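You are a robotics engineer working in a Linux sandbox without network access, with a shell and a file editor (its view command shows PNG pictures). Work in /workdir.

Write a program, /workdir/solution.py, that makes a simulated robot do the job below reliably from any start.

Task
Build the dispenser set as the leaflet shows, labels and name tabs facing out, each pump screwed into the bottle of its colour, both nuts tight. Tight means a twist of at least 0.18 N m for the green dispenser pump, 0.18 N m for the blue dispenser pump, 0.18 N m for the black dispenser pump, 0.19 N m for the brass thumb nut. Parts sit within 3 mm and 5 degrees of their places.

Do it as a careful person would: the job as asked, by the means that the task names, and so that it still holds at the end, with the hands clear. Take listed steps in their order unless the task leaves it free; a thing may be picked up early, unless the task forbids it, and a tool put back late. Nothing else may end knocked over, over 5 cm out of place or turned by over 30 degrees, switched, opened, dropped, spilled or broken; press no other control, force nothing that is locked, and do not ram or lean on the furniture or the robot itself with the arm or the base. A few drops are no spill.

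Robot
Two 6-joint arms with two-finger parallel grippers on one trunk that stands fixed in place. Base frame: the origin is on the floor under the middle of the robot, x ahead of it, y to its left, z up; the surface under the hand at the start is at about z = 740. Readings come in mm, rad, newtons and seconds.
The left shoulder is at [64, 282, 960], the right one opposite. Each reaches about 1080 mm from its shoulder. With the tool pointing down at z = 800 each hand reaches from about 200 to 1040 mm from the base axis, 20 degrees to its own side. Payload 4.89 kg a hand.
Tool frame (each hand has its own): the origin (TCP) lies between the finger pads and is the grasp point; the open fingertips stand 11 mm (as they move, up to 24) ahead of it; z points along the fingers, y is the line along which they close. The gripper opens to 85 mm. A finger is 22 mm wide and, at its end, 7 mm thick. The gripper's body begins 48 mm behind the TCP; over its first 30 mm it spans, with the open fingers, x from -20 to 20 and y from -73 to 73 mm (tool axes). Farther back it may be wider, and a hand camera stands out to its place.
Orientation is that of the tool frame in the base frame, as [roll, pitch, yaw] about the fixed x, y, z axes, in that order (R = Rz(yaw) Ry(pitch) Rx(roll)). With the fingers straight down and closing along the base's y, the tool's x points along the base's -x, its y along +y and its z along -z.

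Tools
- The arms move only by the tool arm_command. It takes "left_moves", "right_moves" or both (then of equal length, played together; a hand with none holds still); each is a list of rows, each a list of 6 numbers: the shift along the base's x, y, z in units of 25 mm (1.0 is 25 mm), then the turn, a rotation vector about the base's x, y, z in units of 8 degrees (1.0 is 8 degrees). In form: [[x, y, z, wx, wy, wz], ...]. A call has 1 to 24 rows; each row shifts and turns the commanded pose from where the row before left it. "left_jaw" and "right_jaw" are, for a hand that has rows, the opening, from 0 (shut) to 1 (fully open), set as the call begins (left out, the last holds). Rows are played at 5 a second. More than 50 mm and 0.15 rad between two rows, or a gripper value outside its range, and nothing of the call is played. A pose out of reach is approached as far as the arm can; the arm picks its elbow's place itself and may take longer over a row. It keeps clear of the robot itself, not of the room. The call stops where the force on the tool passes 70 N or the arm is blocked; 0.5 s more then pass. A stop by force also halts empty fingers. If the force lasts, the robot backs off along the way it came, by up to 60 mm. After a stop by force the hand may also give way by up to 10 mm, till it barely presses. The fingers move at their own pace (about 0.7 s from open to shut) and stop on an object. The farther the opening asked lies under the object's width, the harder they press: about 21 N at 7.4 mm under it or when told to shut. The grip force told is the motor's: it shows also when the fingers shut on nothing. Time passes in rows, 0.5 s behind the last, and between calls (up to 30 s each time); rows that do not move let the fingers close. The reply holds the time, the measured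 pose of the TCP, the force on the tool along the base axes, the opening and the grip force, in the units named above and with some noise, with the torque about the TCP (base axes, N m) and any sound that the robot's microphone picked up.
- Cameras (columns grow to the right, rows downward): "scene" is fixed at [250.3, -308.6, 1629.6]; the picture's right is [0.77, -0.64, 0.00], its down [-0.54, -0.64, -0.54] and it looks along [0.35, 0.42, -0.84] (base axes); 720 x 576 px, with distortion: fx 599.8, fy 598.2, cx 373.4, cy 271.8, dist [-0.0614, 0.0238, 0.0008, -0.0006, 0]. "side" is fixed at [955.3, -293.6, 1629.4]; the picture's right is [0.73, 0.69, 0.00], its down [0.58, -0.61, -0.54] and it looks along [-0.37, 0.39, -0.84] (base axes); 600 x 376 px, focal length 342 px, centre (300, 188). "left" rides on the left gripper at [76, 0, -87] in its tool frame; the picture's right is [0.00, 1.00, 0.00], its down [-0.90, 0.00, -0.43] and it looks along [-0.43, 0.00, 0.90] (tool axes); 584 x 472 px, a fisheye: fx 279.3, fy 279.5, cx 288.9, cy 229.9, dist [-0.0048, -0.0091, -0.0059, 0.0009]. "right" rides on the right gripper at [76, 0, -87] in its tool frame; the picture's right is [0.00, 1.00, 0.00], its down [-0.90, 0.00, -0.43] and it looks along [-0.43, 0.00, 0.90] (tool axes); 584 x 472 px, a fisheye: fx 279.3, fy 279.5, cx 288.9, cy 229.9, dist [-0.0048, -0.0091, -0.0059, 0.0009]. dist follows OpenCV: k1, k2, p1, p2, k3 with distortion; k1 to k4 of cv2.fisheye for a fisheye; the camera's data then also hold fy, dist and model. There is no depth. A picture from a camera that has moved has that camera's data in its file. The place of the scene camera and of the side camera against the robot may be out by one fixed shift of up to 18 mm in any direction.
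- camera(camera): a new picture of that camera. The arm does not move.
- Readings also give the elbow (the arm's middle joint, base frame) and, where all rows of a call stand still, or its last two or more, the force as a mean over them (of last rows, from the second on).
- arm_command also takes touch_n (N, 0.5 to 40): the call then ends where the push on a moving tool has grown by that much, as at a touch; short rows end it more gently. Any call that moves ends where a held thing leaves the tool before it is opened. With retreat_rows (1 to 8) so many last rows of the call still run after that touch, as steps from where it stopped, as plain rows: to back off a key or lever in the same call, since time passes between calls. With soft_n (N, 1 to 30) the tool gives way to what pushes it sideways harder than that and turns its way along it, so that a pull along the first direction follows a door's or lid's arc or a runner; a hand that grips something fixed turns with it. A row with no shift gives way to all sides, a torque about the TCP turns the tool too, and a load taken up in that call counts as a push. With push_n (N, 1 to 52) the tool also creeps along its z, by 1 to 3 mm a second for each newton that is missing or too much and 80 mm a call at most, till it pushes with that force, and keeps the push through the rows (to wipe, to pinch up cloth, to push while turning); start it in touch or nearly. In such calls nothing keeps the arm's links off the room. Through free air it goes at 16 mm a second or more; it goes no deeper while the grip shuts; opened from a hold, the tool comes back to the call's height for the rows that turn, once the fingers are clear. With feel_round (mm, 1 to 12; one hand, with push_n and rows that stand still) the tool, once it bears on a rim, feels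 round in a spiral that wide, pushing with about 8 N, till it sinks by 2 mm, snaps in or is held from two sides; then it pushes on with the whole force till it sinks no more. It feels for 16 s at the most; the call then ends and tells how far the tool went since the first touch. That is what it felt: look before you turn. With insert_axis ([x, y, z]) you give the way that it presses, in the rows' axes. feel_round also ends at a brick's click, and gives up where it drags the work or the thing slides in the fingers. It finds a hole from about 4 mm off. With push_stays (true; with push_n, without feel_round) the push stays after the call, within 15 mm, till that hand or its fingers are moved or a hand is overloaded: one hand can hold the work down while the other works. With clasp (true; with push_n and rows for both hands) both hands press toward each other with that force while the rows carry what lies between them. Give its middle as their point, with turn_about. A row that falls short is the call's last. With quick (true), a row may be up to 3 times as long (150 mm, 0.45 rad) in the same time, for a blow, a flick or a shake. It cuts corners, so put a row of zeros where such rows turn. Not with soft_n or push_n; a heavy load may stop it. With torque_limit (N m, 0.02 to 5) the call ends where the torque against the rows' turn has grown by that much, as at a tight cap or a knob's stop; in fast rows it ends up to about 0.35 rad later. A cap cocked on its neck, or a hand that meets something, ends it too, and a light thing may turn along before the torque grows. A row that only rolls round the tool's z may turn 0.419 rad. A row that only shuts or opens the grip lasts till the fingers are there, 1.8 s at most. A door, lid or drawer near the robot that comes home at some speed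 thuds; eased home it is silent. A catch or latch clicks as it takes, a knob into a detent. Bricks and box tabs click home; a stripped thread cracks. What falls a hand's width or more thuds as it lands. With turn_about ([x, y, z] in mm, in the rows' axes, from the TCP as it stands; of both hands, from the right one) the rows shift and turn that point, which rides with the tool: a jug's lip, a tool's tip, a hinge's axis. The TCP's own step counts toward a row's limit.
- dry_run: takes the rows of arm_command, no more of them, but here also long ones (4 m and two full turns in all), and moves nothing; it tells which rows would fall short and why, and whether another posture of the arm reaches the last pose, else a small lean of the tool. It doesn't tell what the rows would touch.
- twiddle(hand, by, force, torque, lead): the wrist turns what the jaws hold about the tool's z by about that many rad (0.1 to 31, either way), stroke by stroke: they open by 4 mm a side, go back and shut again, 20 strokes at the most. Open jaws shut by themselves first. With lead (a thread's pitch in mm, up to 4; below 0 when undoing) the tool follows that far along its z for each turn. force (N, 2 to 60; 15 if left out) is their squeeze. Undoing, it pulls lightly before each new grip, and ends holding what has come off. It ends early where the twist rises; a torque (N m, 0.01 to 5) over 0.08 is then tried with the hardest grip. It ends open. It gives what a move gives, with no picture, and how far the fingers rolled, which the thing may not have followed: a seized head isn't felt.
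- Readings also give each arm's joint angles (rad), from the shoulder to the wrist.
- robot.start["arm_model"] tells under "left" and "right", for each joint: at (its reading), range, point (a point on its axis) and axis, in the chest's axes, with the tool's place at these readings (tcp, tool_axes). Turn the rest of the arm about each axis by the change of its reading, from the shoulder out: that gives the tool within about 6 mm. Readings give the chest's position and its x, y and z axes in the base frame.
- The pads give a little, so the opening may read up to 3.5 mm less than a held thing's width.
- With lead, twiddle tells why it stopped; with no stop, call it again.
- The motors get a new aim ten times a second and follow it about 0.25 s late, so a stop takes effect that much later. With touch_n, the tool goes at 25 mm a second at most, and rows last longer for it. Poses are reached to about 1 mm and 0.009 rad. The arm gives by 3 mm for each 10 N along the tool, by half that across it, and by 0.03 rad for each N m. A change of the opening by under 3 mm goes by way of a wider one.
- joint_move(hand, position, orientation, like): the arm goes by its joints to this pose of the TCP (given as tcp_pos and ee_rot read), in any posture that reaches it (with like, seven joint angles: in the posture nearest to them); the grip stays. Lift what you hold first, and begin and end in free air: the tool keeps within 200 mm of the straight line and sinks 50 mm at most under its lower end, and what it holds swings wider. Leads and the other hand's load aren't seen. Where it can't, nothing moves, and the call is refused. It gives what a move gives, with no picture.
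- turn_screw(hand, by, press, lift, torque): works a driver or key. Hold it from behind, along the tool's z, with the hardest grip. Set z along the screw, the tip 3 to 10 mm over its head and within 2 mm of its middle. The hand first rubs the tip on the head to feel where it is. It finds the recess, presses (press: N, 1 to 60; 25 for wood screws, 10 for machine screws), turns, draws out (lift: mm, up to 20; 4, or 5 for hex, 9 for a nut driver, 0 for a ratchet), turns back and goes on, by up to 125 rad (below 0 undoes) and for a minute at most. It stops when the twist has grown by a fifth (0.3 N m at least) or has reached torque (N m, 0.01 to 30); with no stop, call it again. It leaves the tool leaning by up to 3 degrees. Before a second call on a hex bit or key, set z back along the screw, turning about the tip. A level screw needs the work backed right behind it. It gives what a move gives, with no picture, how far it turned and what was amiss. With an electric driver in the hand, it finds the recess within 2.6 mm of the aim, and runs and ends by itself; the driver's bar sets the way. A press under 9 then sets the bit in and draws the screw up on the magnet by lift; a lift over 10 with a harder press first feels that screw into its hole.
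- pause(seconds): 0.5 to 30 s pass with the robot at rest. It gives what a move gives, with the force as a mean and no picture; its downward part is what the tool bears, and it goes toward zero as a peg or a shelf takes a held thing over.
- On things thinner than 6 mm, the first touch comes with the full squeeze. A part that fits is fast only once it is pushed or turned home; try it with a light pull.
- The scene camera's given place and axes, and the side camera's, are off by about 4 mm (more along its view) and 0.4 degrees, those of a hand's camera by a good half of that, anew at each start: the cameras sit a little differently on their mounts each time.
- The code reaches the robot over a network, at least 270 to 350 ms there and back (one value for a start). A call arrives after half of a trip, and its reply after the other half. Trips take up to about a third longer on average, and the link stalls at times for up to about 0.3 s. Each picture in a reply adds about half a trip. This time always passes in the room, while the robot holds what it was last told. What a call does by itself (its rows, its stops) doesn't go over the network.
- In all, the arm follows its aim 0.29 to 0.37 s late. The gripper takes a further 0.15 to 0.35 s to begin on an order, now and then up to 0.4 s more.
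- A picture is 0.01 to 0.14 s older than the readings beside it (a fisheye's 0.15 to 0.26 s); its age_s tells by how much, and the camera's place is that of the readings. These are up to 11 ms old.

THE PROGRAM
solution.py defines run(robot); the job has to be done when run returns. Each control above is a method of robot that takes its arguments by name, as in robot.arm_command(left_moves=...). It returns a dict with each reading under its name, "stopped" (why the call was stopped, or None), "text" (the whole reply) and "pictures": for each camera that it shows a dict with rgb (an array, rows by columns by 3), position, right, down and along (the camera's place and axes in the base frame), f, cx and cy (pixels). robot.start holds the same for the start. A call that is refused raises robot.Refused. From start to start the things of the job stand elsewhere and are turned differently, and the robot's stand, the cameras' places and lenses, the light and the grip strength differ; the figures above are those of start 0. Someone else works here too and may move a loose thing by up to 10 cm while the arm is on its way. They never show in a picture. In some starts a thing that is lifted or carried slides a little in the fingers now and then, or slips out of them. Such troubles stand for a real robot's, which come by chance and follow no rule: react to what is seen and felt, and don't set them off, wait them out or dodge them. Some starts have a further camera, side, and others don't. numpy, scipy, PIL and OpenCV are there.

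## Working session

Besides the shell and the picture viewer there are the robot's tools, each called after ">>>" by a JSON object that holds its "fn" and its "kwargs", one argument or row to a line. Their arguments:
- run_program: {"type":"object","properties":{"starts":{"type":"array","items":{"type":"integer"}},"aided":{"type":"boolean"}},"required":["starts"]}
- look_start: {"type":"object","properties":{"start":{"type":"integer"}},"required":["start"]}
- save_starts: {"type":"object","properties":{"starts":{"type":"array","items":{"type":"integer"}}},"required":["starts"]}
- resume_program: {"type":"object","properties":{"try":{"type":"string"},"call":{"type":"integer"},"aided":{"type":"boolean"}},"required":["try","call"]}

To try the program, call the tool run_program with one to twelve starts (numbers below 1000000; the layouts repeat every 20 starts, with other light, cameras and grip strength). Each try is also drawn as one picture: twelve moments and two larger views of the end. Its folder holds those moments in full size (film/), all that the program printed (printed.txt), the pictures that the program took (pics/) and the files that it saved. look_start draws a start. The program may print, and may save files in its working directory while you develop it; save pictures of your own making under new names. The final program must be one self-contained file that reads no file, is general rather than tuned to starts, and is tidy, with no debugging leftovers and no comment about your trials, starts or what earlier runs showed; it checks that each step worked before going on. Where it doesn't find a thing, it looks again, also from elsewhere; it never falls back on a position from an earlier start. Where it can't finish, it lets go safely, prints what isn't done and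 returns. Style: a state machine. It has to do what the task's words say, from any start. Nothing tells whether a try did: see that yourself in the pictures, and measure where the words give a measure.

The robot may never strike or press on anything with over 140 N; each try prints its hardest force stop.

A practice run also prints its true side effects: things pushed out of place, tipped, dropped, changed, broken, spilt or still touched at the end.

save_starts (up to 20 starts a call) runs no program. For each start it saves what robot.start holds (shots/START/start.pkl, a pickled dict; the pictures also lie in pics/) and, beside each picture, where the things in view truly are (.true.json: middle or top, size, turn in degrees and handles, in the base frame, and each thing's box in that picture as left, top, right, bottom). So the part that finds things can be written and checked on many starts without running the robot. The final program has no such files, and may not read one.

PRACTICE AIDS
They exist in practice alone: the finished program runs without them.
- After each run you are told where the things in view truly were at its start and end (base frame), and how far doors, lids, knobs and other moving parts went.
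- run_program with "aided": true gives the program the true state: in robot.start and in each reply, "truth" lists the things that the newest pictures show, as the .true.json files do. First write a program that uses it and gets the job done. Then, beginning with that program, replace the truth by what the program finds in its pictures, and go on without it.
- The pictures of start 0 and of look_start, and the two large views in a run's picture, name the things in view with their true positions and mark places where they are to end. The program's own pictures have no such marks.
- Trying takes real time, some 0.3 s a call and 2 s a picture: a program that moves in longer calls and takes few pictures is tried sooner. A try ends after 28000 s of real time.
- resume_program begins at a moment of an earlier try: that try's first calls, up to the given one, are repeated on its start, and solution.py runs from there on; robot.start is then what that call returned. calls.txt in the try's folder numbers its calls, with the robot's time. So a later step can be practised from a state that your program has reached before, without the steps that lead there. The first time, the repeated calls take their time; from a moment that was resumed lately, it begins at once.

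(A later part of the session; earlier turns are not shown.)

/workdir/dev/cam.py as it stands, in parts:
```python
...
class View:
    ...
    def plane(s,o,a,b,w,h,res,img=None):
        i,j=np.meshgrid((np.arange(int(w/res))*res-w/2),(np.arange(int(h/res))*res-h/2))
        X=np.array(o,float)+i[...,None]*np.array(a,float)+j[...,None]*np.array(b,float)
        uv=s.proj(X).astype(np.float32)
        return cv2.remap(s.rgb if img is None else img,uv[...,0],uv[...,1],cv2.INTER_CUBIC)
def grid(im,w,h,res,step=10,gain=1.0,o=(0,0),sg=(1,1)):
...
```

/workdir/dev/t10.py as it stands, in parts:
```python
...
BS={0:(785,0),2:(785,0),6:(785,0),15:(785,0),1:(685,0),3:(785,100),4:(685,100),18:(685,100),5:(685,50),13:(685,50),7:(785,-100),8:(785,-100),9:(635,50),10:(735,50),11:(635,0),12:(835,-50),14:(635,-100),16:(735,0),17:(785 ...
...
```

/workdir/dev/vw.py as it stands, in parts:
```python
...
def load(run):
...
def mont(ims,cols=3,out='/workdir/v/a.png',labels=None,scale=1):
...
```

>>> {"fn": "run_program", "kwargs": {
  "starts": [600,603,605,608,611,616],
  "aided": true
}}

```text
start 600: the program ran to its end; ended at 1477 s after 654 calls; force stops 0; side effects: none; picture: runs/019_start600/film.png
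truly, at the start (base frame, mm): body wash bottle middle [555.0, 344.0, 804.0], turned 147.0 degrees; green name tab middle [676.0, 257.0, 759.0], turned -114.0 degrees; conditioner bottle middle [835.0, 181.0, 804.0], turned 178.0 degrees; blue name tab middle [713.0, 241.0, 759.0], turned -114.0 degrees; lotion bottle middle [662.0, 379.0, 804.0], turned 29.0 degrees; black name tab middle [639.0, 273.0, 759.0], turned -114.0 degrees; locking bar middle [615.0, -60.0, 756.0], turned -95.0 degrees; drip trough middle [527.0, 10.0, 748.0], turned -88.0 degrees; green dispenser pump middle [794.0, -272.0, 811.0], turned -91.0 degrees; blue dispenser pump middle [654.0, -270.0, 811.0], turned -91.0 degrees; black dispenser pump middle [724.0, -271.0, 811.0], turned -91.0 degrees; brass thumb nut middle [759.0, -187.0, 747.0], turned 107.0 degrees; brass thumb nut middle [522.0, -139.0, 747.0], turned 124.0 degrees; blue dispenser pump head middle [654.0, -275.0, 896.0], slid to -0.0 (shut 0.0, open 11.0); black dispenser pump head middle [724.0, -276.0, 896.0], slid to -0.0 (shut 0.0, open 11.0); tab block middle [676.0, 257.0, 747.0], turned -114.0 degrees
truly, at the end (base frame, mm): body wash bottle middle [785.0, 71.0, 810.0], turned -91.0 degrees; green name tab middle [707.0, 72.0, 776.0], turned -90.0 degrees; conditioner bottle middle [785.0, 0.0, 810.0], turned -89.0 degrees; blue name tab middle [707.0, 0.0, 776.0], turned -90.0 degrees; lotion bottle middle [786.0, -73.0, 810.0], turned -91.0 degrees; black name tab middle [707.0, -73.0, 776.0], turned -90.0 degrees; locking bar middle [786.0, 0.0, 856.0], turned -90.0 degrees; drip trough middle [737.0, -1.0, 774.0], turned -90.0 degrees; green dispenser pump middle [785.0, 71.0, 822.0], turned 86.0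 degrees; blue dispenser pump middle [785.0, 0.0, 822.0], turned 86.0 degrees; black dispenser pump middle [786.0, -73.0, 822.0], turned 85.0 degrees; brass thumb nut middle [785.0, 128.0, 871.0], turned -134.0 degrees; brass thumb nut middle [785.0, -128.0, 871.0], turned 122.0 degrees; grid frame middle [565.0, -655.0, 754.0], turned -90.0 degrees; card reader middle [545.0, 510.0, 747.0], turned -94.0 degrees; frame rest middle [565.0, -655.0, 746.0], turned -90.0 degrees
truly, parts that move: blue dispenser pump head slides from 0 (shut) to 11 (open) mm: -0 at the start, -0 to -0 on the way, -0 at the end; black dispenser pump head slides from 0 (shut) to 11 (open) mm: -0 at the start, -0 to -0 on the way, -0 at the end; green dispenser pump head slides from 0 (shut) to 11 (open) mm: -0 at the start, -0 to -0 on the way, -0 at the end
#189 PLACE: DROP green bottle
#353 PLACE: DROP black pump
#564 PLACE: DROP blue name tab
The dispenser set is built.
calls 654 real 1681 cpu 138

start 603: the program ran to its end; ended at 2754 s after 1130 calls; force stops 0; side effects: none; picture: runs/019_start603/film.png
truly, at the start (base frame, mm): body wash bottle middle [613.0, 441.0, 804.0], turned -28.0 degrees; green name tab middle [575.0, 301.0, 759.0], turned -86.0 degrees; conditioner bottle middle [832.0, 434.0, 804.0], turned -37.0 degrees; blue name tab middle [614.0, 304.0, 759.0], turned -86.0 degrees; lotion bottle middle [737.0, 445.0, 804.0], turned 17.0 degrees; black name tab middle [535.0, 299.0, 759.0], turned -86.0 degrees; locking bar middle [644.0, 87.0, 756.0], turned -90.0 degrees; drip trough middle [563.0, 78.0, 748.0], turned -90.0 degrees; green dispenser pump middle [793.0, -164.0, 811.0], turned -90.0 degrees; blue dispenser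 pump middle [653.0, -165.0, 811.0], turned -90.0 degrees; black dispenser pump middle [723.0, -165.0, 811.0], turned -90.0 degrees; brass thumb nut middle [525.0, -171.0, 747.0], turned -2.0 degrees; brass thumb nut middle [544.0, -72.0, 747.0], turned 74.0 degrees; blue dispenser pump head middle [653.0, -171.0, 896.0], slid to -0.0 (shut 0.0, open 11.0); black dispenser pump head middle [723.0, -170.0, 896.0], slid to -0.0 (shut 0.0, open 11.0); tab block middle [575.0, 301.0, 747.0], turned -86.0 degrees
truly, at the end (base frame, mm): body wash bottle middle [784.0, 172.0, 810.0], turned -90.0 degrees; green name tab middle [706.0, 172.0, 776.0], turned -90.0 degrees; conditioner bottle middle [951.0, 424.0, 759.0], turned -113.0 degrees; blue name tab middle [706.0, 100.0, 776.0], turned -89.0 degrees; lotion bottle middle [785.0, 28.0, 810.0], turned -90.0 degrees; black name tab middle [707.0, 27.0, 776.0], turned -89.0 degrees; locking bar middle [785.0, 100.0, 856.0], turned -90.0 degrees; drip trough middle [737.0, 101.0, 774.0], turned -90.0 degrees; green dispenser pump middle [784.0, 172.0, 822.0], turned 88.0 degrees; blue dispenser pump middle [630.0, -180.0, 811.0], turned -69.0 degrees; black dispenser pump middle [546.0, -126.0, 754.0], turned -45.0 degrees; brass thumb nut middle [785.0, -27.0, 871.0], turned -13.0 degrees; brass thumb nut middle [783.0, 229.0, 871.0], turned 113.0 degrees; card reader middle [545.0, 610.0, 747.0], turned -94.0 degrees; grid frame middle [565.0, -555.0, 754.0], turned -90.0 degrees; frame rest middle [565.0, -555.0, 746.0], turned -90.0 degrees
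truly, parts that move: blue dispenser pump head slides from 0 (shut) to 11 (open) mm: -0 at the start, -0 to -0 on the way, -0 at the end; black dispenser pump head slides from 0 (shut) to 11 (open) mm: -0 at the start, -0 to -0 on the way, -0 at the end; green dispenser pump head slides from 0 (shut) to 11 (open) mm: -0 at the start, -0 to -0 on the way, -0 at the end
#124 PLACE: DROP blue bottle
#228 FIND: the blue bottle is nowhere to be seen
SKIP blue bottle
#253 PLACE: DROP green bottle
#438 PLACE: DROP right nut
#505 PLACE: DROP black pump
#618 SET_DOWN: the black pump has swung in the fingers
SKIP black pump
#738 PICK: the green pump is not where it was
#763 PLACE: DROP green pump
#804 PICK: the fingers met something over the green pump
#825 PICK: the fingers did not close on the green pump
#933 PLACE: DROP black name tab
#1065 PLACE: DROP green name tab
The dispenser set is built.
calls 1130 real 2496 cpu 332

start 605: the program ran to its end; ended at 2580 s after 1162 calls; force stops 0; side effects: none; picture: runs/019_start605/film.png
truly, at the start (base frame, mm): body wash bottle middle [708.0, 249.0, 804.0], turned 3.0 degrees; green name tab middle [485.0, 265.0, 759.0], turned -90.0 degrees; conditioner bottle middle [744.0, 339.0, 804.0], turned -155.0 degrees; blue name tab middle [525.0, 265.0, 759.0], turned -90.0 degrees; lotion bottle middle [593.0, 291.0, 804.0], turned -109.0 degrees; black name tab middle [445.0, 265.0, 759.0], turned -90.0 degrees; locking bar middle [535.0, 43.0, 756.0], turned -92.0 degrees; drip trough middle [399.0, 103.0, 748.0], turned 87.0 degrees; green dispenser pump middle [604.0, -305.0, 811.0], turned -97.0 degrees; blue dispenser pump middle [466.0, -287.0, 811.0], turned -97.0 degrees; black dispenser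 pump middle [535.0, -296.0, 811.0], turned -97.0 degrees; brass thumb nut middle [440.0, -115.0, 747.0], turned 53.0 degrees; brass thumb nut middle [529.0, -136.0, 747.0], turned 116.0 degrees; green dispenser pump head middle [604.0, -310.0, 896.0], slid to -0.0 (shut 0.0, open 11.0); black dispenser pump head middle [534.0, -301.0, 896.0], slid to -0.0 (shut 0.0, open 11.0); blue dispenser pump head middle [465.0, -292.0, 896.0], slid to -0.0 (shut 0.0, open 11.0)
truly, at the end (base frame, mm): body wash bottle middle [684.0, 123.0, 810.0], turned -90.0 degrees; green name tab middle [607.0, 122.0, 776.0], turned -90.0 degrees; conditioner bottle middle [684.0, 49.0, 810.0], turned -90.0 degrees; blue name tab middle [607.0, 49.0, 776.0], turned -90.0 degrees; lotion bottle middle [684.0, -22.0, 810.0], turned -91.0 degrees; black name tab middle [606.0, -24.0, 781.0], turned -91.0 degrees; locking bar middle [685.0, 49.0, 856.0], turned -90.0 degrees; drip trough middle [638.0, 49.0, 774.0], turned 90.0 degrees; green dispenser pump middle [684.0, 123.0, 822.0], turned 86.0 degrees; blue dispenser pump middle [684.0, 49.0, 822.0], turned 86.0 degrees; black dispenser pump middle [684.0, -22.0, 822.0], turned 87.0 degrees; brass thumb nut middle [684.0, -78.0, 871.0], turned 43.0 degrees; brass thumb nut middle [685.0, 178.0, 871.0], turned -2.0 degrees; grid frame middle [465.0, -605.0, 754.0], turned -90.0 degrees; card reader middle [445.0, 560.0, 747.0], turned -94.0 degrees; frame rest middle [465.0, -605.0, 746.0], turned -90.0 degrees
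truly, parts that move: green dispenser pump head slides from 0 (shut) to 11 (open) mm: -0 at the start, -0 to -0 on the way, -0 at the end; black dispenser pump head slides from 0 (shut) to 11 (open) mm: -0 at the start, -0 to -0 on the way, -0 at the end; blue dispenser pump head slides from 0 (shut) to 11 (open) mm: -0 at the start, -0 to -0 on the way, -0 at the end
#171 PLACE: DROP green bottle
#334 PICK: the left arm was short of its aim
#359 PLACE: DROP left nut
#474 PICK: the right nut is not where it was
#508 PLACE: row 1 steps farther than a row can
#554 PLACE: the left arm was stopped in row 17 (left hand): the held thing left the tool
#649 PLACE: DROP blue pump
#800 PLACE: DROP drip trough
#881 PLACE: DROP black name tab
#957 PLACE: DROP blue name tab
The dispenser set is built.
calls 1161 real 2361 cpu 278

start 608: the program ran to its end; ended at 2259 s after 983 calls; force stops 0; side effects: none; picture: runs/019_start608/film.png
truly, at the start (base frame, mm): body wash bottle middle [810.0, 113.0, 804.0], turned -93.0 degrees; green name tab middle [698.0, 193.0, 759.0], turned -96.0 degrees; conditioner bottle middle [791.0, 285.0, 804.0], turned -71.0 degrees; blue name tab middle [738.0, 189.0, 759.0], turned -96.0 degrees; lotion bottle middle [697.0, 99.0, 804.0], turned -11.0 degrees; black name tab middle [658.0, 197.0, 759.0], turned -96.0 degrees; locking bar middle [636.0, -87.0, 756.0], turned -86.0 degrees; drip trough middle [550.0, -31.0, 748.0], turned -94.0 degrees; green dispenser pump middle [782.0, -360.0, 811.0], turned -91.0 degrees; blue dispenser pump middle [643.0, -358.0, 811.0], turned -91.0 degrees; black dispenser pump middle [712.0, -359.0, 811.0], turned -91.0 degrees; brass thumb nut middle [482.0, -86.0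, 747.0], turned 55.0 degrees; brass thumb nut middle [686.0, -470.0, 747.0], turned -159.0 degrees; blue dispenser pump head middle [643.0, -363.0, 896.0], slid to -0.0 (shut 0.0, open 11.0); black dispenser pump head middle [713.0, -364.0, 896.0], slid to -0.0 (shut 0.0, open 11.0); green dispenser pump head middle [783.0, -365.0, 896.0], slid to -0.0 (shut 0.0, open 11.0)
truly, at the end (base frame, mm): body wash bottle middle [862.0, -38.0, 761.0], turned -2.0 degrees; green name tab middle [707.0, -28.0, 776.0], turned -90.0 degrees; conditioner bottle middle [786.0, -100.0, 810.0], turned -89.0 degrees; blue name tab middle [708.0, -100.0, 776.0], turned -91.0 degrees; lotion bottle middle [786.0, -172.0, 810.0], turned -90.0 degrees; black name tab middle [707.0, -173.0, 776.0], turned -90.0 degrees; locking bar middle [785.0, -101.0, 856.0], turned -90.0 degrees; drip trough middle [738.0, -101.0, 774.0], turned -90.0 degrees; green dispenser pump middle [783.0, -360.0, 811.0], turned -91.0 degrees; blue dispenser pump middle [786.0, -100.0, 822.0], turned 86.0 degrees; black dispenser pump middle [786.0, -172.0, 822.0], turned 86.0 degrees; brass thumb nut middle [786.0, 28.0, 871.0], turned -5.0 degrees; brass thumb nut middle [785.0, -228.0, 871.0], turned -138.0 degrees; lock cover middle [560.0, 710.0, 754.0], turned -89.0 degrees; switch module middle [590.0, -580.0, 757.0], turned -87.0 degrees; grid frame middle [565.0, -755.0, 754.0], turned -90.0 degrees
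truly, parts that move: blue dispenser pump head slides from 0 (shut) to 11 (open) mm: -0 at the start, -0 to -0 on the way, -0 at the end; black dispenser pump head slides from 0 (shut) to 11 (open) mm: -0 at the start, -0 to -0 on the way, -0 at the end; green dispenser pump head slides from 0 (shut) to 11 (open) mm: -0 at the start, -0 to -0 on the way, -0 at the end
#88 PLACE: DROP black bottle
#204 PLACE: DROP blue bottle
#319 PLACE: DROP green bottle
#356 PICK: no hand can take the green bottle
#370 PICK: no hand can take the green bottle
SKIP green bottle
#429 PLACE: DROP left nut
#554 PLACE: DROP black pump
#676 PLACE: DROP blue pump
#889 PLACE: DROP green name tab
The dispenser set is built.
calls 983 real 2193 cpu 277

start 611: the program ran to its end; ended at 1830 s after 817 calls; force stops 0; side effects: none; picture: runs/019_start611/film.png
truly, at the start (base frame, mm): body wash bottle middle [537.0, 282.0, 804.0], turned -114.0 degrees; green name tab middle [393.0, 186.0, 759.0], turned -81.0 degrees; conditioner bottle middle [740.0, 316.0, 804.0], turned -67.0 degrees; blue name tab middle [432.0, 192.0, 759.0], turned -81.0 degrees; lotion bottle middle [572.0, 201.0, 804.0], turned 176.0 degrees; black name tab middle [353.0, 180.0, 759.0], turned -81.0 degrees; locking bar middle [485.0, -42.0, 756.0], turned -90.0 degrees; drip trough middle [409.0, -9.0, 748.0], turned -94.0 degrees; green dispenser pump middle [661.0, -296.0, 811.0], turned -93.0 degrees; blue dispenser pump middle [521.0, -290.0, 811.0], turned -93.0 degrees; black dispenser pump middle [591.0, -293.0, 811.0], turned -93.0 degrees; brass thumb nut middle [423.0, -218.0, 747.0], turned 37.0 degrees; brass thumb nut middle [366.0, -186.0, 747.0], turned -159.0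 degrees; blue dispenser pump head middle [521.0, -295.0, 896.0], slid to -0.0 (shut 0.0, open 11.0); black dispenser pump head middle [591.0, -298.0, 896.0], slid to -0.0 (shut 0.0, open 11.0); green dispenser pump head middle [661.0, -301.0, 896.0], slid to -0.0 (shut 0.0, open 11.0)
truly, at the end (base frame, mm): body wash bottle middle [634.0, 72.0, 810.0], turned -90.0 degrees; green name tab middle [557.0, 73.0, 776.0], turned -90.0 degrees; conditioner bottle middle [635.0, 1.0, 810.0], turned -89.0 degrees; blue name tab middle [556.0, 0.0, 776.0], turned -90.0 degrees; lotion bottle middle [635.0, -72.0, 810.0], turned -92.0 degrees; black name tab middle [557.0, -72.0, 776.0], turned -90.0 degrees; locking bar middle [636.0, 1.0, 856.0], turned -90.0 degrees; drip trough middle [587.0, 1.0, 774.0], turned -90.0 degrees; green dispenser pump middle [634.0, 72.0, 822.0], turned 87.0 degrees; blue dispenser pump middle [635.0, 1.0, 822.0], turned 86.0 degrees; black dispenser pump middle [635.0, -72.0, 822.0], turned 86.0 degrees; brass thumb nut middle [634.0, 128.0, 871.0], turned 57.0 degrees; brass thumb nut middle [635.0, -128.0, 871.0], turned -143.0 degrees; grid frame middle [415.0, -655.0, 754.0], turned -90.0 degrees; clutch motor middle [460.0, 585.0, 750.0], turned -84.0 degrees; frame rest middle [415.0, -655.0, 746.0], turned -90.0 degrees
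truly, parts that move: blue dispenser pump head slides from 0 (shut) to 11 (open) mm: -0 at the start, -0 to -0 on the way, -0 at the end; black dispenser pump head slides from 0 (shut) to 11 (open) mm: -0 at the start, -0 to -0 on the way, -0 at the end; green dispenser pump head slides from 0 (shut) to 11 (open) mm: -0 at the start, -0 to -0 on the way, -0 at the end
#247 PLACE: DROP left nut
#366 PLACE: DROP blue pump
#483 PLACE: DROP green pump
#552 PICK: the right arm was stopped in row 10 (right hand): the held thing left the tool
#744 PLACE: DROP green name tab
The dispenser set is built.
calls 817 real 1944 cpu 191

start 616: the program ran to its end; ended at 2510 s after 1041 calls; force stops 0; side effects: none; picture: runs/019_start616/film.png
truly, at the start (base frame, mm): body wash bottle middle [626.0, 367.0, 804.0], turned -11.0 degrees; green name tab middle [548.0, 240.0, 759.0], turned -96.0 degrees; conditioner bottle middle [738.0, 333.0, 804.0], turned -74.0 degrees; blue name tab middle [587.0, 236.0, 759.0], turned -96.0 degrees; lotion bottle middle [699.0, 204.0, 804.0], turned -99.0 degrees; black name tab middle [508.0, 244.0, 759.0], turned -96.0 degrees; locking bar middle [572.0, 7.0, 756.0], turned -87.0 degrees; drip trough middle [494.0, 26.0, 748.0], turned -88.0 degrees; green dispenser pump middle [750.0, -268.0, 811.0], turned -88.0 degrees; blue dispenser pump middle [610.0, -272.0, 811.0], turned -88.0 degrees; black dispenser pump middle [680.0, -270.0, 811.0], turned -88.0 degrees; brass thumb nut middle [464.0, -152.0, 747.0], turned 74.0 degrees; brass thumb nut middle [565.0, -362.0, 747.0], turned -170.0 degrees; blue dispenser pump head middle [610.0, -278.0, 896.0], slid to -0.0 (shut 0.0, open 11.0); black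 dispenser pump head middle [680.0, -275.0, 896.0], slid to -0.0 (shut 0.0, open 11.0); green dispenser pump head middle [750.0, -273.0, 896.0], slid to -0.0 (shut 0.0, open 11.0)
truly, at the end (base frame, mm): body wash bottle middle [735.0, 72.0, 810.0], turned -90.0 degrees; green name tab middle [657.0, 73.0, 776.0], turned -90.0 degrees; conditioner bottle middle [735.0, 0.0, 810.0], turned -91.0 degrees; blue name tab middle [657.0, -1.0, 776.0], turned -90.0 degrees; lotion bottle middle [620.0, -3.0, 761.0], turned -180.0 degrees; black name tab middle [657.0, -73.0, 776.0], turned -90.0 degrees; locking bar middle [572.0, 7.0, 756.0], turned -88.0 degrees; drip trough middle [688.0, 1.0, 774.0], turned -90.0 degrees; green dispenser pump middle [735.0, 72.0, 822.0], turned 86.0 degrees; blue dispenser pump middle [735.0, 0.0, 822.0], turned 84.0 degrees; black dispenser pump middle [680.0, -270.0, 811.0], turned -88.0 degrees; brass thumb nut middle [464.0, -152.0, 747.0], turned 74.0 degrees; brass thumb nut middle [565.0, -362.0, 747.0], turned -170.0 degrees; grid frame middle [515.0, -655.0, 754.0], turned -90.0 degrees; card reader middle [495.0, 510.0, 747.0], turned -94.0 degrees; frame rest middle [515.0, -655.0, 746.0], turned -90.0 degrees
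truly, parts that move: blue dispenser pump head slides from 0 (shut) to 11 (open) mm: -0 at the start, -0 to -0 on the way, -0 at the end; black dispenser pump head slides from 0 (shut) to 11 (open) mm: -0 at the start, -0 to -0 on the way, -0 at the end; green dispenser pump head slides from 0 (shut) to 11 (open) mm: -0 at the start, -0 to -0 on the way, -0 at the end
#87 PLACE: DROP black bottle
#128 PICK: the fingers met something over the black bottle
#146 PICK: the fingers met something over the black bottle
#165 PICK: the fingers met something over the black bottle
#184 PICK: the fingers met something over the black bottle
#205 PICK: the fingers met something over the black bottle
SKIP black bottle
#230 PLACE: DROP blue bottle
#390 PICK: the fingers met something over the locking bar
#410 PICK: the fingers met something over the locking bar
#430 PICK: the fingers met something over the locking bar
#450 PICK: the fingers met something over the locking bar
#470 PICK: the fingers met something over the locking bar
#490 PICK: the fingers met something over the locking bar
SKIP locking bar
#527 PLACE: DROP green pump
#572 SET_DOWN: the green pump has slipped
#693 PLACE: the drip trough has swung in the fingers
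#762 PLACE: the left arm was stopped in row 13 (left hand): the held thing left the tool
#834 PLACE: DROP blue name tab
#882 SET_DOWN: the blue name tab has slipped out
#977 PLACE: DROP green name tab
The dispenser set is built.
calls 1041 real 2289 cpu 333
```

```bash
cd /workdir; cat dev/rng dev/lg dev/bl; cat dev/sh.py; dev/rng 019 605 322 336 230; echo; dev/rng 019 605 500 512 230
```

```text
#!/bin/bash
/workdir/dev/lg $1 $2 | awk -v a=$3 -v b=$4 '{n=substr($1,2)+0} n>=a && n<=b' | sed -E 's/arm //; s/ T \[[^]]*\]//; s/the torque grew.*//; s/BELIEF //; s/ yaw / /g; s/ tilt / t/g; s/ g ([0-9]+)\.[0-9]/ g\1/' | grep -v -E "STATE CHOOSE" | cut -c1-${5:-150}
#!/bin/bash
d=/workdir/runs/$1_start$2; [ -d $d ] || d=$(ls -d /workdir/runs/$1* | head -1)
cat $d/log.txt | grep -v "pump head" | sed -E "s/the force on the tool changed by.*//; s/  */ /g; s/stopped in row ([0-9]+) \([a-z ]*\):/STOP\1/; s/dispenser //; s/ None$//; s/'//g; s/, /,/g; s/\.0([],])/\1/g; s/\[-?[23]\.[0-9]*,-?0[.0-9]*,/[/; s/(left|right)_jaw/jaw/; s/; the commanded.*//; s/push_n: [0-9]*,feel_round: [0-9.]*,insert_axis: .0,0,-1./FEEL/; s/the (left|right) tool went since the first touch/went/"
#!/bin/bash
/workdir/dev/rng $1 $2 $3 $4 400 | grep -E "TRUE|TRANSFER|SETBACK|DROP|STOP" | sed -E 's/([0-9]{2})\.[0-9]([],\ ])/\1\2/g; s/\{touch_n.*\} //; s/ name tab/ tab/; s/TRUE/T/; s/ n [0-9]+//; s/TRANSFER/TR/' | cut -c1-${5:-160}
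"""sh.py cols scale RUN:START:CALL[:name:halfwidth] ... : the last shot by that call"""
from ds import *
ims=[];L=[];D={}
for a in sys.argv[3:]:
    r,s,n,*x=a.split(':'); d=D.get((r,s)) or D.setdefault((r,s),DS(f'{r}_start{s}'))
    v=d.view([i for i,P in enumerate(d.S) if P['n']<=int(n)][-1])
    if x:
        t=[t for t in v.P['truth'] if x[0].replace('_',' ') in t['name'] and 'head' not in t['name']]; c=min((np.array(t['centre']) for t in t),key=lambda c:length(c-v.pose.at(200*Z))) if t else v.pose.at(200*Z)
        im=cv2.resize(draw(v,box=(c,int(x[1])),s=1),(int(float(sys.argv[2])),)*2,interpolation=cv2.INTER_CUBIC)
    else: im=draw(v,s=1); im=cv2.resize(im,None,fx=float(sys.argv[2])/472,fy=float(sys.argv[2])/472)
    ims.append(im); L.append(f'{s}:{v.P["n"]}')
mont(ims,int(sys.argv[1]),labels=L)
#323 shot 68 right CHECK locking bar
#323 set q 0.75 0.79 n 493 locking bar [685.6,48.5,853.1] 90.2 t0.4 | TRUE ([685,49,854] -90.0 t0,0)
#324 r 15 {jaw: 1.0} [641.9,72.8,913.5] [2.618] w 85.1 g0 F [0.1,0.2,0] 
#326 shot 69 right CHECK locking bar
#327 r 7 {jaw: 1.0} [636.4,50.6,911.2] [3.14] w 85.1 g0 F [0.6,0.2,0.5] 
#329 shot 70 right CHECK locking bar
#330 r 8 {jaw: 1.0} [642.8,26.9,912] [-2.614] w 85.1 g0 F [0.1,-0.5,-0.1] 
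#332 shot 71 right CHECK locking bar
#332 set q 0.84 0.91 n 190 black bottle [686,-22.7,745.1] -88.5 t0.3 | TRUE ([685,-21,746] -90.0 t0,0)
#332 set q 0.75 0.79 n 194 blue bottle [686,48.6,745.2] -88.3 t0.5 | TRUE ([685,49,746] -90.0 t0,0)
#332 set q 0.76 0.82 n 190 green bottle [685.7,121.5,745.4] -92.3 t0.7 | TRUE ([685,123,746] -90.0 t0,0)
#332 STATE PICK left nut 713.5 852 82
#333 r 24 [380.8,-597.3,1080.7] [3.14] w 85.1 g0 F [-0.6,0.4,-0.8] 
#334 l 24 {jaw: 0.51} [535.9,-135,961.5] [2.435] w 42.8 g0 F [0,0.1,-0.4] 
#334 over-miss q 0.76 0.82 n 190 left nut [528.2,-136.4,739] -41.1 t0.0 | TRUE ([529,-136,740] 116.0 t0,0)
#334 SETBACK the left was short of its aim
#334 STATE RECOVER left nut 726.3 862 83
#335 l 3 {jaw: 0.57} [535.9,-134.9,961.4] [2.426] w 48.7 g0 F [-0.02,0.12,0.04] 
#336 l 9 {touch_n: 10} [532.6,-134.1,1005.4] [2.426] w 48.7 g0 F [-0.1,-0.4,0.1] 

#500 r 22 {jaw: 0.51} [397.4,-146.7,796.1] [-2.778] w 42.9 g0 F [0,0,-0.4] 
#502 shot 105 right PICK right nut
#502 over q 0.95 0.95 n 42 right nut [399,-146.8,739] 20.2 t0.0 | TRUE ([399,-145,740] 46.0 t0,0)
#503 r 1 [397.9,-146.8,786.1] [-2.787] w 42.9 g0 F [-0.1,-0.3,0] 
#504 r 5 {touch_n: 4} [398.4,-146,767.2] [-2.787] w 42.9 g0 F [-0.4,0.8,0.4] 
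#505 r 3 [398.5,-146.2,766.4] [-2.787] w 42.9 g0 F [0,0.3,0] 
#505 TRANSFER right w 27 tool [398.9,-145.7,765.6] -159.3 t180.0 to [685.3,-78.3,863] 20.0 t0.0 tool [685.3,-78.3,889.6] -160.0 t180.0
#506 r 3 {jaw: 0.0} [398.6,-146.2,766.5] [-2.787] w 25.3 g24 F [0.08,-0.16,0.39] 
#507 r 2 [399.2,-145.3,788.2] [-2.787] w 25.3 g24 F [0.4,-0.4,-0.7] 
#507 STATE PLACE right nut 1129.8 1271 122
#508 r 13 [623.1,-182.2,801.3] [-2.787] w 0.0 g19 F [-0.2,0.1,-0.6] STOP12 the held thing left the tool
#508 DROP right nut [685.3,-174.1,795] 20.0 t0.0
#508 SETBACK row 1 steps farther than a row can; nothing moved
#508 STATE RECOVER right nut 1135.2 1280 124
#509 r 3 {jaw: 0.0} [622.1,-181.8,802.8] [-2.787] w 0.0 g20 F [-0.06,-0.09,-0.05] 
#510 r 3 {jaw: 0.07} [622.1,-181.8,802.8] [-2.787] w 5.8 g0 F [-0.18,-0.02,0] 
#511 r 10 {touch_n: 10} [622.6,-181.3,846.4] [-2.787] w 5.8 g0 F [0,0.2,0] 
#512 r 21 [380.1,-601.6,1079.4] [-3.138] w 5.8 g0 F [0.6,0.5,0.6] 
```

```bash
cd /workdir; ls runs/019_start605; grep -n "^#334" runs/019_start605/log.txt | cut -c1-400; sed -n 334,336p runs/019_start605/calls.txt | cut -c1-2500; cat dev/rec.py
```

```text
cal.pkl
calls.txt
film
film.png
log.txt
meta.pkl
pics
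printed.txt
solution.py
states.pkl
364:#334    arm l 24 {'left_jaw': 0.51} [535.9, -135.0, 961.5] [3.141, -0.002, 2.435] w 42.8 g 0.1 F [0.0, 0.1, -0.4] T [-0.02, -0.03, -0.03]  
365:#334   BELIEF over-miss q 0.76 0.82 n 190 left nut [528.2, -136.4, 739.0] yaw -41.1 tilt 0.0 | TRUE ([529.0, -136.0, 740.0] yaw 116.0 tilt 0.0, 0)
366:#334 SETBACK the left arm was short of its aim
367:#334 STATE RECOVER left nut 726.3 862 83
334 726.3 s arm_command
335 728.2 s arm_command
336 730.9 s arm_command
import pickle,time
class Rec:
    """Development wrapper: logs calls, keeps pictures with readings and truth."""
    def __init__(s,r):
        s.r=r; s.start=r.start; s.Refused=r.Refused; s.last=r.start; s.shots=[]; s.tag=''; s.n=0; s.log=open('log.txt','w'); s.T={}
        s._truth(r.start)
    def _truth(s,o):
        ts=o.get('truth') or []
        for t in ts: s.T[t['name']]=t
        s.now=ts
    def note(s,*a): print(f'#{s.n}',*a,file=s.log,flush=True)
    def __getattr__(s,name):
        def f(**k):
            o=getattr(s.r,name)(**k); s.n+=1; s._truth(o)
            if name=='camera':
                P=dict(o['pictures'][k['camera']]); P.update(cam=k['camera'],tag=s.tag,n=s.n,truth=o.get('truth'),read={a:b for a,b in s.last.items() if a not in('pictures','text','arm_model','truth')})
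                P.pop('rgb'); s.shots.append(P)
                with open('meta.pkl','ab') as fh: pickle.dump(P,fh)
                s.note('  shot',len(s.shots)-1,k['camera'],s.tag)
            elif 'time_s' in o:
                s.last=o
                hs=[h for h in('left','right') if h+'_moves' in k or k.get('hand')==h]
                extra={a:b for a,b in o.items() if not a.startswith(('left','right','chest','stopped')) and a not in('text','time_s','truth','pictures')}
                for h in hs:
                    s.note('  ',name[:3],h[0],len(k.get(h+'_moves',[])),{a:(round(b,2) if isinstance(b,float) else b) for a,b in k.items() if 'moves' not in a} or '',o[h+'_tcp_pos'],o[h+'_ee_rot'],'w',o[h+'_width'],'g',o[h+'_grip_force'],'F',o.get(h+'_mean force',o[h+'_wrist_force']),'T',o[h+'_ft_torque'],(o['stopped'] or '')[:150],extra or '')
                if not hs and extra: s.note('  ',name,extra)
            return o
        return f
    def save(s): pass
```

```bash
cd /workdir; dev/bl 019 616 85 210 200; dev/rng 019 616 124 131 200
```

```text
#85 DROP black bottle [625,64,829] -91 t0.0
#87 SETBACK DROP black bottle
#110 guess q 0.59 0.70 black bottle [629,62,758] -3.8 t90 | T ([621,0,730] 180 t0,90)
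#120 measure q 0.88 0.96 black bottle [620,64,761] 179 t90 | T ([621,0,730] 180 t0,90)
#128 r 11 [607,-55,789] [-1.569] w 37 g0 F [0.2,0.1,1.1] STOP10 
#128 SETBACK the fingers met something over the black bottle
#131 guess q 0.88 0.96 black bottle [620,64,761] 179 t90 | T ([621,0,730] 180 t0,90)
#140 measure q 0.88 0.95 black bottle [620,64,761] 180 t90 | T ([621,0,730] 180 t0,90)
#146 l 11 [605,-54,789] [1.576] w 37 g0 F [1.2,-0.4,1.4] STOP11 
#146 SETBACK the fingers met something over the black bottle
#150 guess q 0.88 0.95 black bottle [620,64,761] 180 t90 | T ([621,0,730] 180 t0,90)
#160 measure q 0.88 0.97 black bottle [620,64,761] 179 t90 | T ([621,0,730] 180 t0,90)
#165 r 10 [607,-54,789] [-1.562] w 37 g0 F [1.3,1.2,1.1] STOP10 
#165 SETBACK the fingers met something over the black bottle
#168 guess q 0.88 0.97 black bottle [620,64,761] 179 t90 | T ([621,0,731] -180 t0,90)
#177 measure q 0.88 0.97 black bottle [620,64,761] -179 t89 | T ([621,0,731] -180 t0,90)
#184 l 10 [604,-53,789] [1.576] w 38 g0 F [0.3,-0.6,0.3] STOP10 
#184 SETBACK the fingers met something over the black bottle
#188 guess q 0.88 0.97 black bottle [620,64,761] -179 t89 | T ([621,0,731] -180 t0,90)
#198 measure q 0.88 0.95 black bottle [621,64,761] 179 t90 | T ([621,0,731] -180 t0,90)
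#205 r 10 [605,-55,789] [-1.56] w 37 g0 F [0.7,-0.1,1] STOP10 
#205 SETBACK the fingers met something over the black bottle
#208 guess q 0.88 0.95 blue bottle [739,334,739] 93 t0.0 | T ([738,333,740] -74 t0,0)
#124 r 1 [584.7,-57.2,825.6] [-1.569] w 37.9 g0 F [0.5,1.5,-0.4] 
#125 r 1 {touch_n: 4} [587,-56.5,822] [-1.569] w 37.9 g0 F [-0.7,-0.2,0.9] 
#126 r 3 [588.2,-55.7,821.2] [-1.569] w 37.9 g0 F [-0.2,-0.1,0.1] 
#127 r 3 [587.8,-54.9,822] [-1.569] w 37.9 g0 F [0.7,-0.7,-0.3] 
#128 r 11 {touch_n: 4} [607.1,-55.3,789.6] [-1.569] w 37.5 g0 F [0.2,0.1,1.1] STOP10 
#128 SETBACK the fingers met something over the black bottle
#128 STATE RECOVER black bottle 291.4 338 44
#129 r 3 {jaw: 0.51} [606,-55.4,789.6] [-1.567] w 43.6 g0 F [0.5,-0.34,1.91] 
#130 r 10 {touch_n: 10} [584.4,-55.9,828] [-1.567] w 44.1 g0 F [-0.6,0.1,-0.3] 
#131 r 24 [380,-600,1079.7] [-3.14] w 43.6 g0 F [-0.2,0,-0.1] 
#131 STATE FIND black bottle 302.1 348 45
#131 guess q 0.88 0.96 n 184 black bottle [620.8,64.6,761] 179.8 t90.5 | TRUE ([621,0,730] 180.0 t0,90)
```

```bash
cd /workdir; export OMP_NUM_THREADS=1; python3 dev/sh.py 3 400 019:616:114 019:616:117 019:616:120 019:616:383 019:616:386 019:616:389; dev/rng 019 616 380 392 200
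```

```text
#381 shot 79 left CHECK green bottle
#382 l 8 {jaw: 1.0} [691.5,47.3,911.9] [-2.62] w 84.9 g0 F [0,0.1,0.3] 
#384 shot 80 left CHECK green bottle
#384 set q 0.88 0.92 n 187 green bottle [734.7,72.4,745.3] -90.0 t0.2 | TRUE ([734,72,746] -90.0 t0,0)
#384 STATE PICK locking bar 965.4 1060 149
#385 l 1 [691.2,48.1,934.3] [-2.62] w 84.9 g0 F [-1.4,1,0.2] 
#386 l 24 {jaw: 0.75} [571.6,8.1,803] [1.617] w 63.9 g0 F [0.6,0.5,0.1] 
#388 shot 81 left PICK locking bar
#388 over q 0.89 0.89 n 145 locking bar [572.2,7.8,753.4] -88.0 t0.0 | TRUE ([572,7,754] -88.0 t0,0)
#389 l 2 [573.3,7.7,793] [1.609] w 64.1 g0 F [-1.4,0.9,3.9] 
#390 l 6 {touch_n: 4} [572.9,7.3,791.1] [1.608] w 64.1 g0 F [-1.7,-0.1,2.1] STOP3 
#390 SETBACK the fingers met something over the locking bar
#390 STATE RECOVER locking bar 978.2 1071 149
#391 l 3 {jaw: 0.82} [572.6,7.3,791.4] [1.607] w 70.7 g0 F [-1.88,0.08,0.76] 
#392 l 9 {touch_n: 10} [572.2,7.8,835.9] [1.607] w 70.4 g0 F [0.3,-0.2,0.6] 
```

View /workdir/v/a.png

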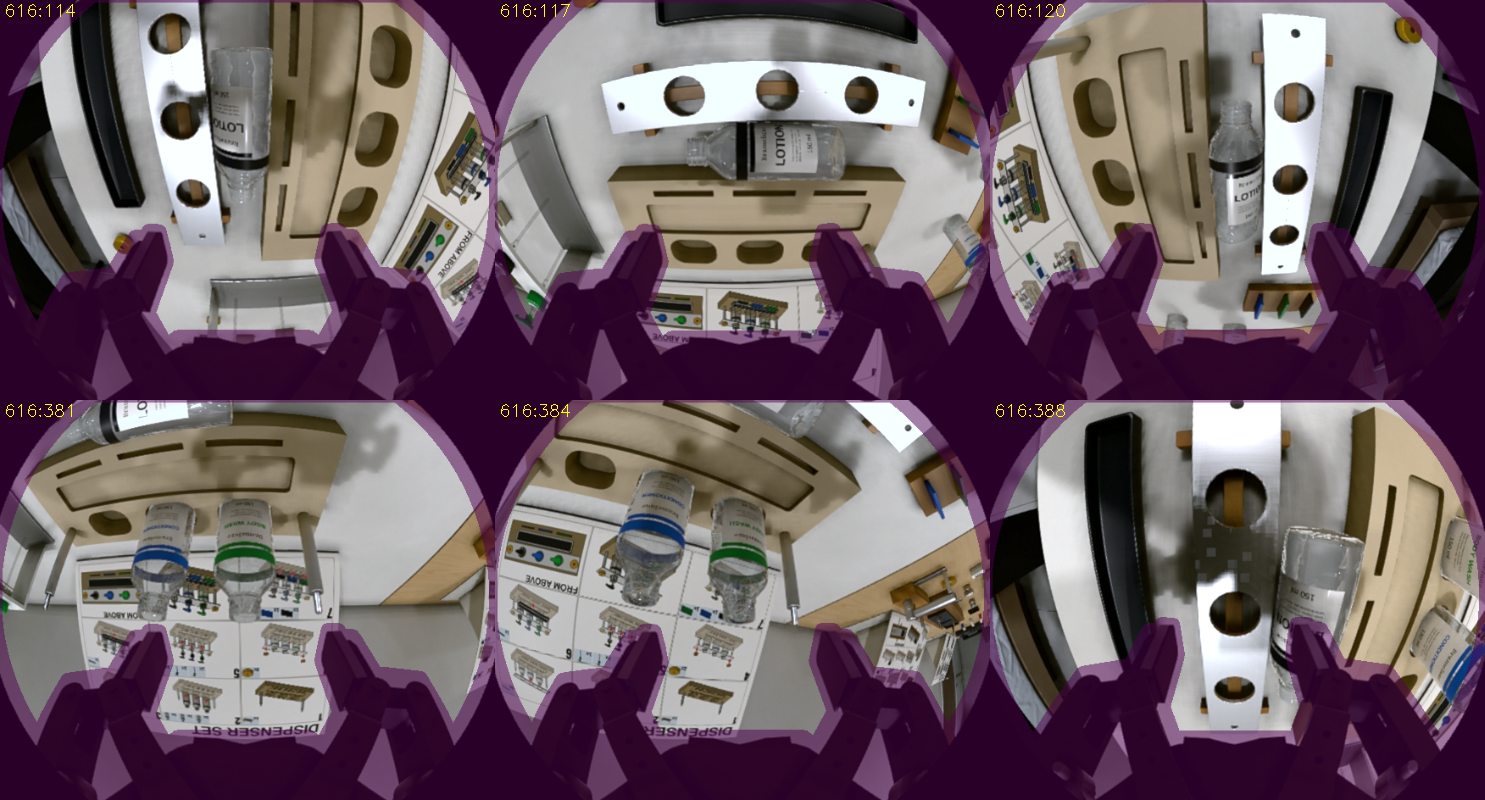

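```bash
cd /workdir; export OMP_NUM_THREADS=1; dev/bl 019 608 315 372 200; dev/bl 019 603 120 230 200;  dev/rng 019 603 124 230 | grep shot | awk '{printf "%s ",$1}'; python3 dev/sh.py 3 400 019:608:350 019:608:353 019:608:356 019:603:142 019:603:145 019:603:148
```

```text
#316 DROP green bottle [777,-27,829] -90 t0.0
#319 SETBACK DROP green bottle
#333 set q 0.91 0.94 black bottle [785,-171,745] -89 t0.3 | T ([785,-171,746] -90 t0,0)
#333 set q 0.91 0.92 blue bottle [785,-100,745] -87 t0.2 | T ([786,-100,746] -88 t0,0)
#343 guess q 0.09 0.10 green bottle [868,25,759] -2.7 t90 | T ([862,-38,731] -2.0 t0,90)
#356 measure q 0.94 0.98 green bottle [864,27,760] -2.2 t90 | T ([862,-38,731] -2.0 t0,90)
#356 SETBACK no hand can take the green bottle
#359 guess q 0.94 0.98 green bottle [864,27,760] -2.2 t90 | T ([862,-38,731] -2.0 t0,90)
#370 measure q 0.95 0.98 green bottle [864,27,760] -2.3 t90 | T ([862,-38,731] -2.0 t0,90)
#370 SETBACK no hand can take the green bottle
#121 DROP blue bottle [786,433,809] -37 t0.0
#124 SETBACK DROP blue bottle
#137 set q 0.90 0.95 black bottle [785,28,745] -90 t0.4 | T ([785,28,746] -91 t0,0)
#156 guess q 0.12 0.20 blue bottle [896,453,756] 63 t90 | T ([951,424,739] -113 t0,90)
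#159 guess q 0.12 0.20 blue bottle [878,454,744] 55 t50 | T ([951,424,739] -113 t0,90)
#170 measure q 0.03 0.04 blue bottle None | T ([951,424,739] -113 t0,90)
#228 SETBACK the blue bottle is nowhere to be seen
#131 #134 #137 #141 #144 #147 #150 #153 #156 #159 #163 #166 #170 #173 #176 #179 #182 #185 #188 #191 #194 #197 #201 #204 #207 #210 #213 #217 #222 #225 #228 
```

View /workdir/v/a.png

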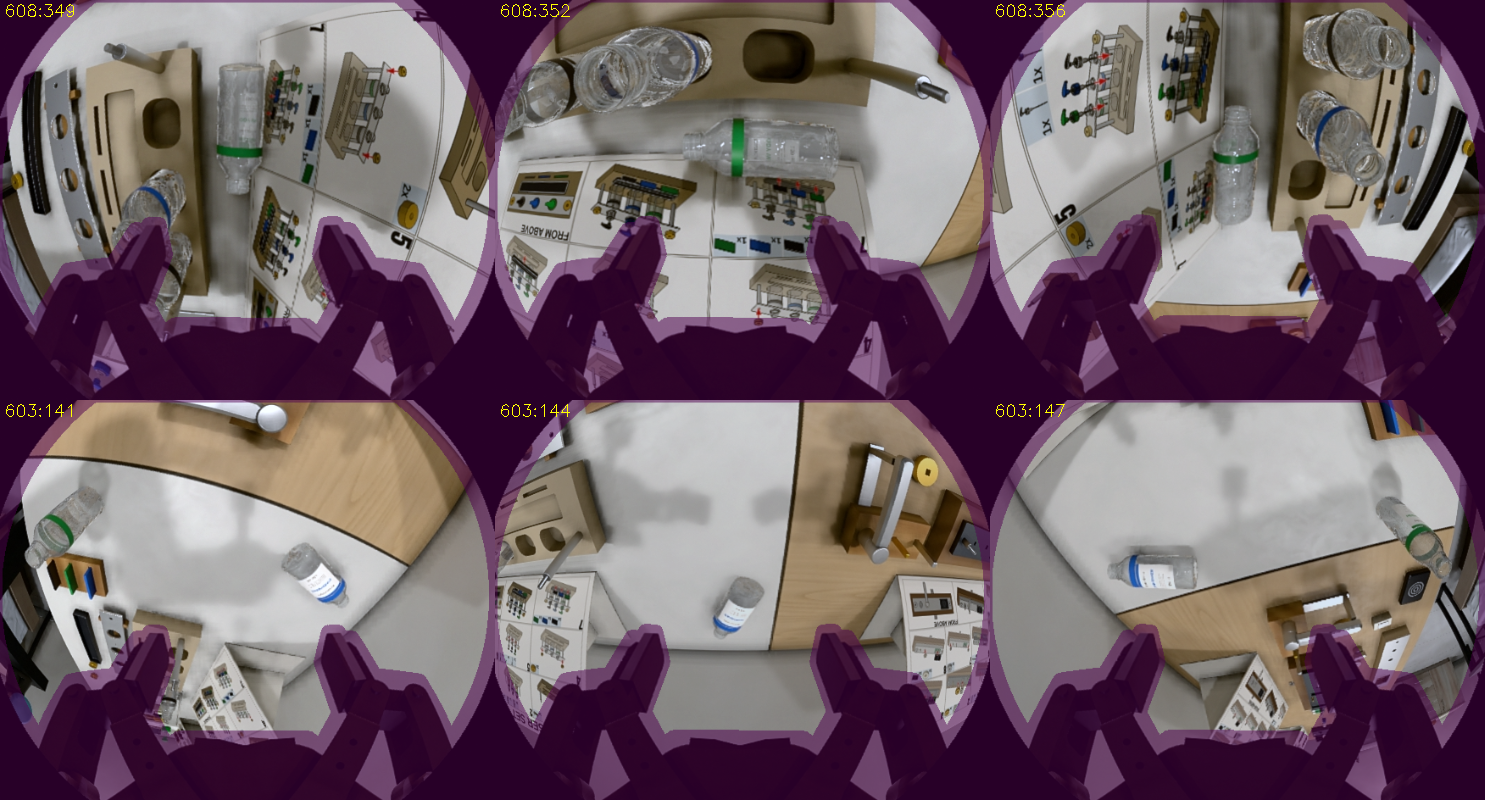

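```bash
cd /workdir; export OMP_NUM_THREADS=1; ls shots | tr '\n' ' '; sed -n 1,40p dev/cam.py; sed -n 1,15p dev/plan20.py; cat dev/vw.py | head -30
```

```text
0 1 10 11 12 13 14 15 16 17 18 19 2 3 4 5 6 7 8 9 import numpy as np, cv2
from scipy.spatial.transform import Rotation as Rot
class View:
    def __init__(s,P,fix=None):
        s.P=P; s.rgb=P['rgb']; s.p0=np.array(P['position'],float)
        R=np.array([P['right'],P['down'],P['along']],float).T
        u,_,vt=np.linalg.svd(R); s.R0=u@vt
        s.K=[P['f'],P.get('fy',P['f']),P['cx'],P['cy']]; s.d=np.array(P.get('dist',[0]*5),float); s.fish=P.get('model')=='fisheye'
        s.set(np.zeros(6) if fix is None else fix)
    def set(s,fix):
        s.p=s.p0+s.R0@fix[:3]; s.R=s.R0@Rot.from_rotvec(np.radians(fix[3:6])).as_matrix()
    def proj(s,X):
        c=(np.asarray(X,float)-s.p)@s.R; x,y,z=c[...,0],c[...,1],c[...,2]; d=s.d
        if s.fish:
            r=np.hypot(x,y)+1e-12; t=np.arctan2(r,z); t2=t*t
            k=t*(1+t2*(d[0]+t2*(d[1]+t2*(d[2]+t2*d[3]))))/r
            k=np.where(t>1.35,1e3,k)
            u,v=x*k,y*k
        else:
            x=x/z;y=y/z;r2=x*x+y*y;k=1+r2*(d[0]+r2*(d[1]+r2*d[4]))
            u=x*k+2*d[2]*x*y+d[3]*(r2+2*x*x); v=y*k+d[2]*(r2+2*y*y)+2*d[3]*x*y
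        return np.stack([s.K[0]*u+s.K[2],s.K[1]*v+s.K[3]],-1)
    def ray(s,uv):
        uv=np.asarray(uv,float); u=(uv[...,0]-s.K[2])/s.K[0]; v=(uv[...,1]-s.K[3])/s.K[1]; d=s.d
        r=np.hypot(u,v)+1e-12; t=r.copy()
        for _ in range(12):
            t2=t*t; t=r/(1+t2*(d[0]+t2*(d[1]+t2*(d[2]+t2*d[3]))))
        return np.stack([u/r*np.sin(t),v/r*np.sin(t),np.cos(t)],-1)@s.R.T
    def plane(s,o,a,b,w,h,res,img=None):
        i,j=np.meshgrid((np.arange(int(w/res))*res-w/2),(np.arange(int(h/res))*res-h/2))
        X=np.array(o,float)+i[...,None]*np.array(a,float)+j[...,None]*np.array(b,float)
        uv=s.proj(X).astype(np.float32)
        return cv2.remap(s.rgb if img is None else img,uv[...,0],uv[...,1],cv2.INTER_CUBIC)
def grid(im,w,h,res,step=10,gain=1.0,o=(0,0),sg=(1,1)):
    im=np.clip(im*float(gain),0,255).astype(np.uint8).copy()
    for x in range(-int(w/2)//step*step,int(w/2)+1,step):
        px=int(round((x+w/2)/res)); cv2.putText(im,str(int(o[0]+sg[0]*x)),(px-8,im.shape[0]-3),0,.3,(255,255,0),1)
        for y in range(-int(h/2)//step*step,int(h/2)+1,step):
            py=int(round((y+h/2)/res)); cv2.drawMarker(im,(px,py),(255,0,0),cv2.MARKER_CROSS,4,1)
    for y in range(-int(h/2)//step*step,int(h/2)+1,step):
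from t10 import *
NM={'body wash bottle':'green bottle','conditioner bottle':'blue bottle','lotion bottle':'black bottle'}
def myname(n): return NM.get(n,n.replace('dispenser ',''))
def tpose(t):
    z=t['foot_top_z'][0]+(108 if 'pump' in t['name'] else 0); return level(t['centre'][0],t['centre'][1],z,t['yaw'])
if __name__=='__main__':
  for s in (range(20) if len(sys.argv)<2 else map(int,sys.argv[1:])):
    st=pickle.load(open(f'shots/{s}/start.pkl','rb'))
    class R: start=st
    A=[Arm(R,h) for h in('left','right')]
    for a,sg in zip(A,(1,-1)): a.aim=Pose([380,600*sg,1080],pointing_down())
    B=Bench(level(*BS[s],740),A); T=truth(s); nuts=[t for t in T if 'nut' in t['name']]; nuts.sort(key=lambda t:np.hypot(t['centre'][0]-60,t['centre'][1]-420))
    for p in B.parts:
        t=nuts.pop(0) if isinstance(p,Nut) else [t for t in T if myname(t['name'])==p.name][0]
        p.pose=p.stored_at=tpose(t)
import pickle,cv2,numpy as np,sys
import glob,os
class Lazy(dict):
    def __missing__(s,k):
        if k=='rgb': return cv2.imread(s['file'])[...,::-1]
        raise KeyError(k)
def load(run):
    d=(glob.glob(f'/workdir/runs/{run}') or glob.glob(f'/workdir/runs/{run}*'))[0]
    if os.path.exists(d+'/shots.pkl'): return pickle.load(open(d+'/shots.pkl','rb'))
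    S=[]
    with open(d+'/meta.pkl','rb') as f:
        while f.peek(1): S.append(Lazy(pickle.load(f)))
    fs=sorted(glob.glob(d+'/pics/*.png'),key=lambda x:int(os.path.basename(x).split('_')[0]))[-len(S):]
    for P,f in zip(S,fs): P['file']=f
    return S
def mont(ims,cols=3,out='/workdir/v/a.png',labels=None,scale=1):
    ims=[cv2.resize(np.ascontiguousarray(i[...,::-1]) if i.ndim==3 else cv2.cvtColor(i,cv2.COLOR_GRAY2BGR),None,fx=scale,fy=scale,interpolation=cv2.INTER_CUBIC if scale>=1 else cv2.INTER_AREA) for i in ims]
    H=max(i.shape[0] for i in ims); W=max(i.shape[1] for i in ims)
    rows=(len(ims)+cols-1)//cols
    M=np.zeros((rows*H,min(cols,len(ims))*W,3),np.uint8)
    for k,i in enumerate(ims):
        cv2.putText(i,str(labels[k] if labels else k),(4,16),0,.55,(0,255,255),1)
        M[k//cols*H:k//cols*H+i.shape[0],k%cols*W:k%cols*W+i.shape[1]]=i
    cv2.imwrite(out,M)
if __name__=='__main__':
    S=load(sys.argv[1]); idx=[int(x) for x in sys.argv[2].split(',')]
    mont([S[i]['rgb'] for i in idx],int(sys.argv[3]) if len(sys.argv)>3 else 3,labels=[f"{i} {S[i].get('tag','')}" for i in idx],out='/workdir/v/'+(sys.argv[4] if len(sys.argv)>4 else 'a')+'.png')
```

```bash
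cd /workdir; export OMP_NUM_THREADS=1; cat > dev/lf.py <<'EOF'
from plan20 import *
import cam
ims=[]
for s in range(20):
    st=pickle.load(open(f'shots/{s}/start.pkl','rb')); v=cam.View(st['pictures']['scene']); b=np.r_[BS[s],740.]
    up=np.array([.5,0,.866])
    im=v.plane(b+82*X+up*80,-Y,-up,1400,400,2.8)
    im=cam.grid(im,1400,400,2.8,100,1.0,(0,80),(-1,-1)); ims.append(im)
mont(ims,3,labels=[f'{s} {BS[s]}' for s in range(20)])
EOF
python3 dev/lf.py
```

```text
(no output)
```

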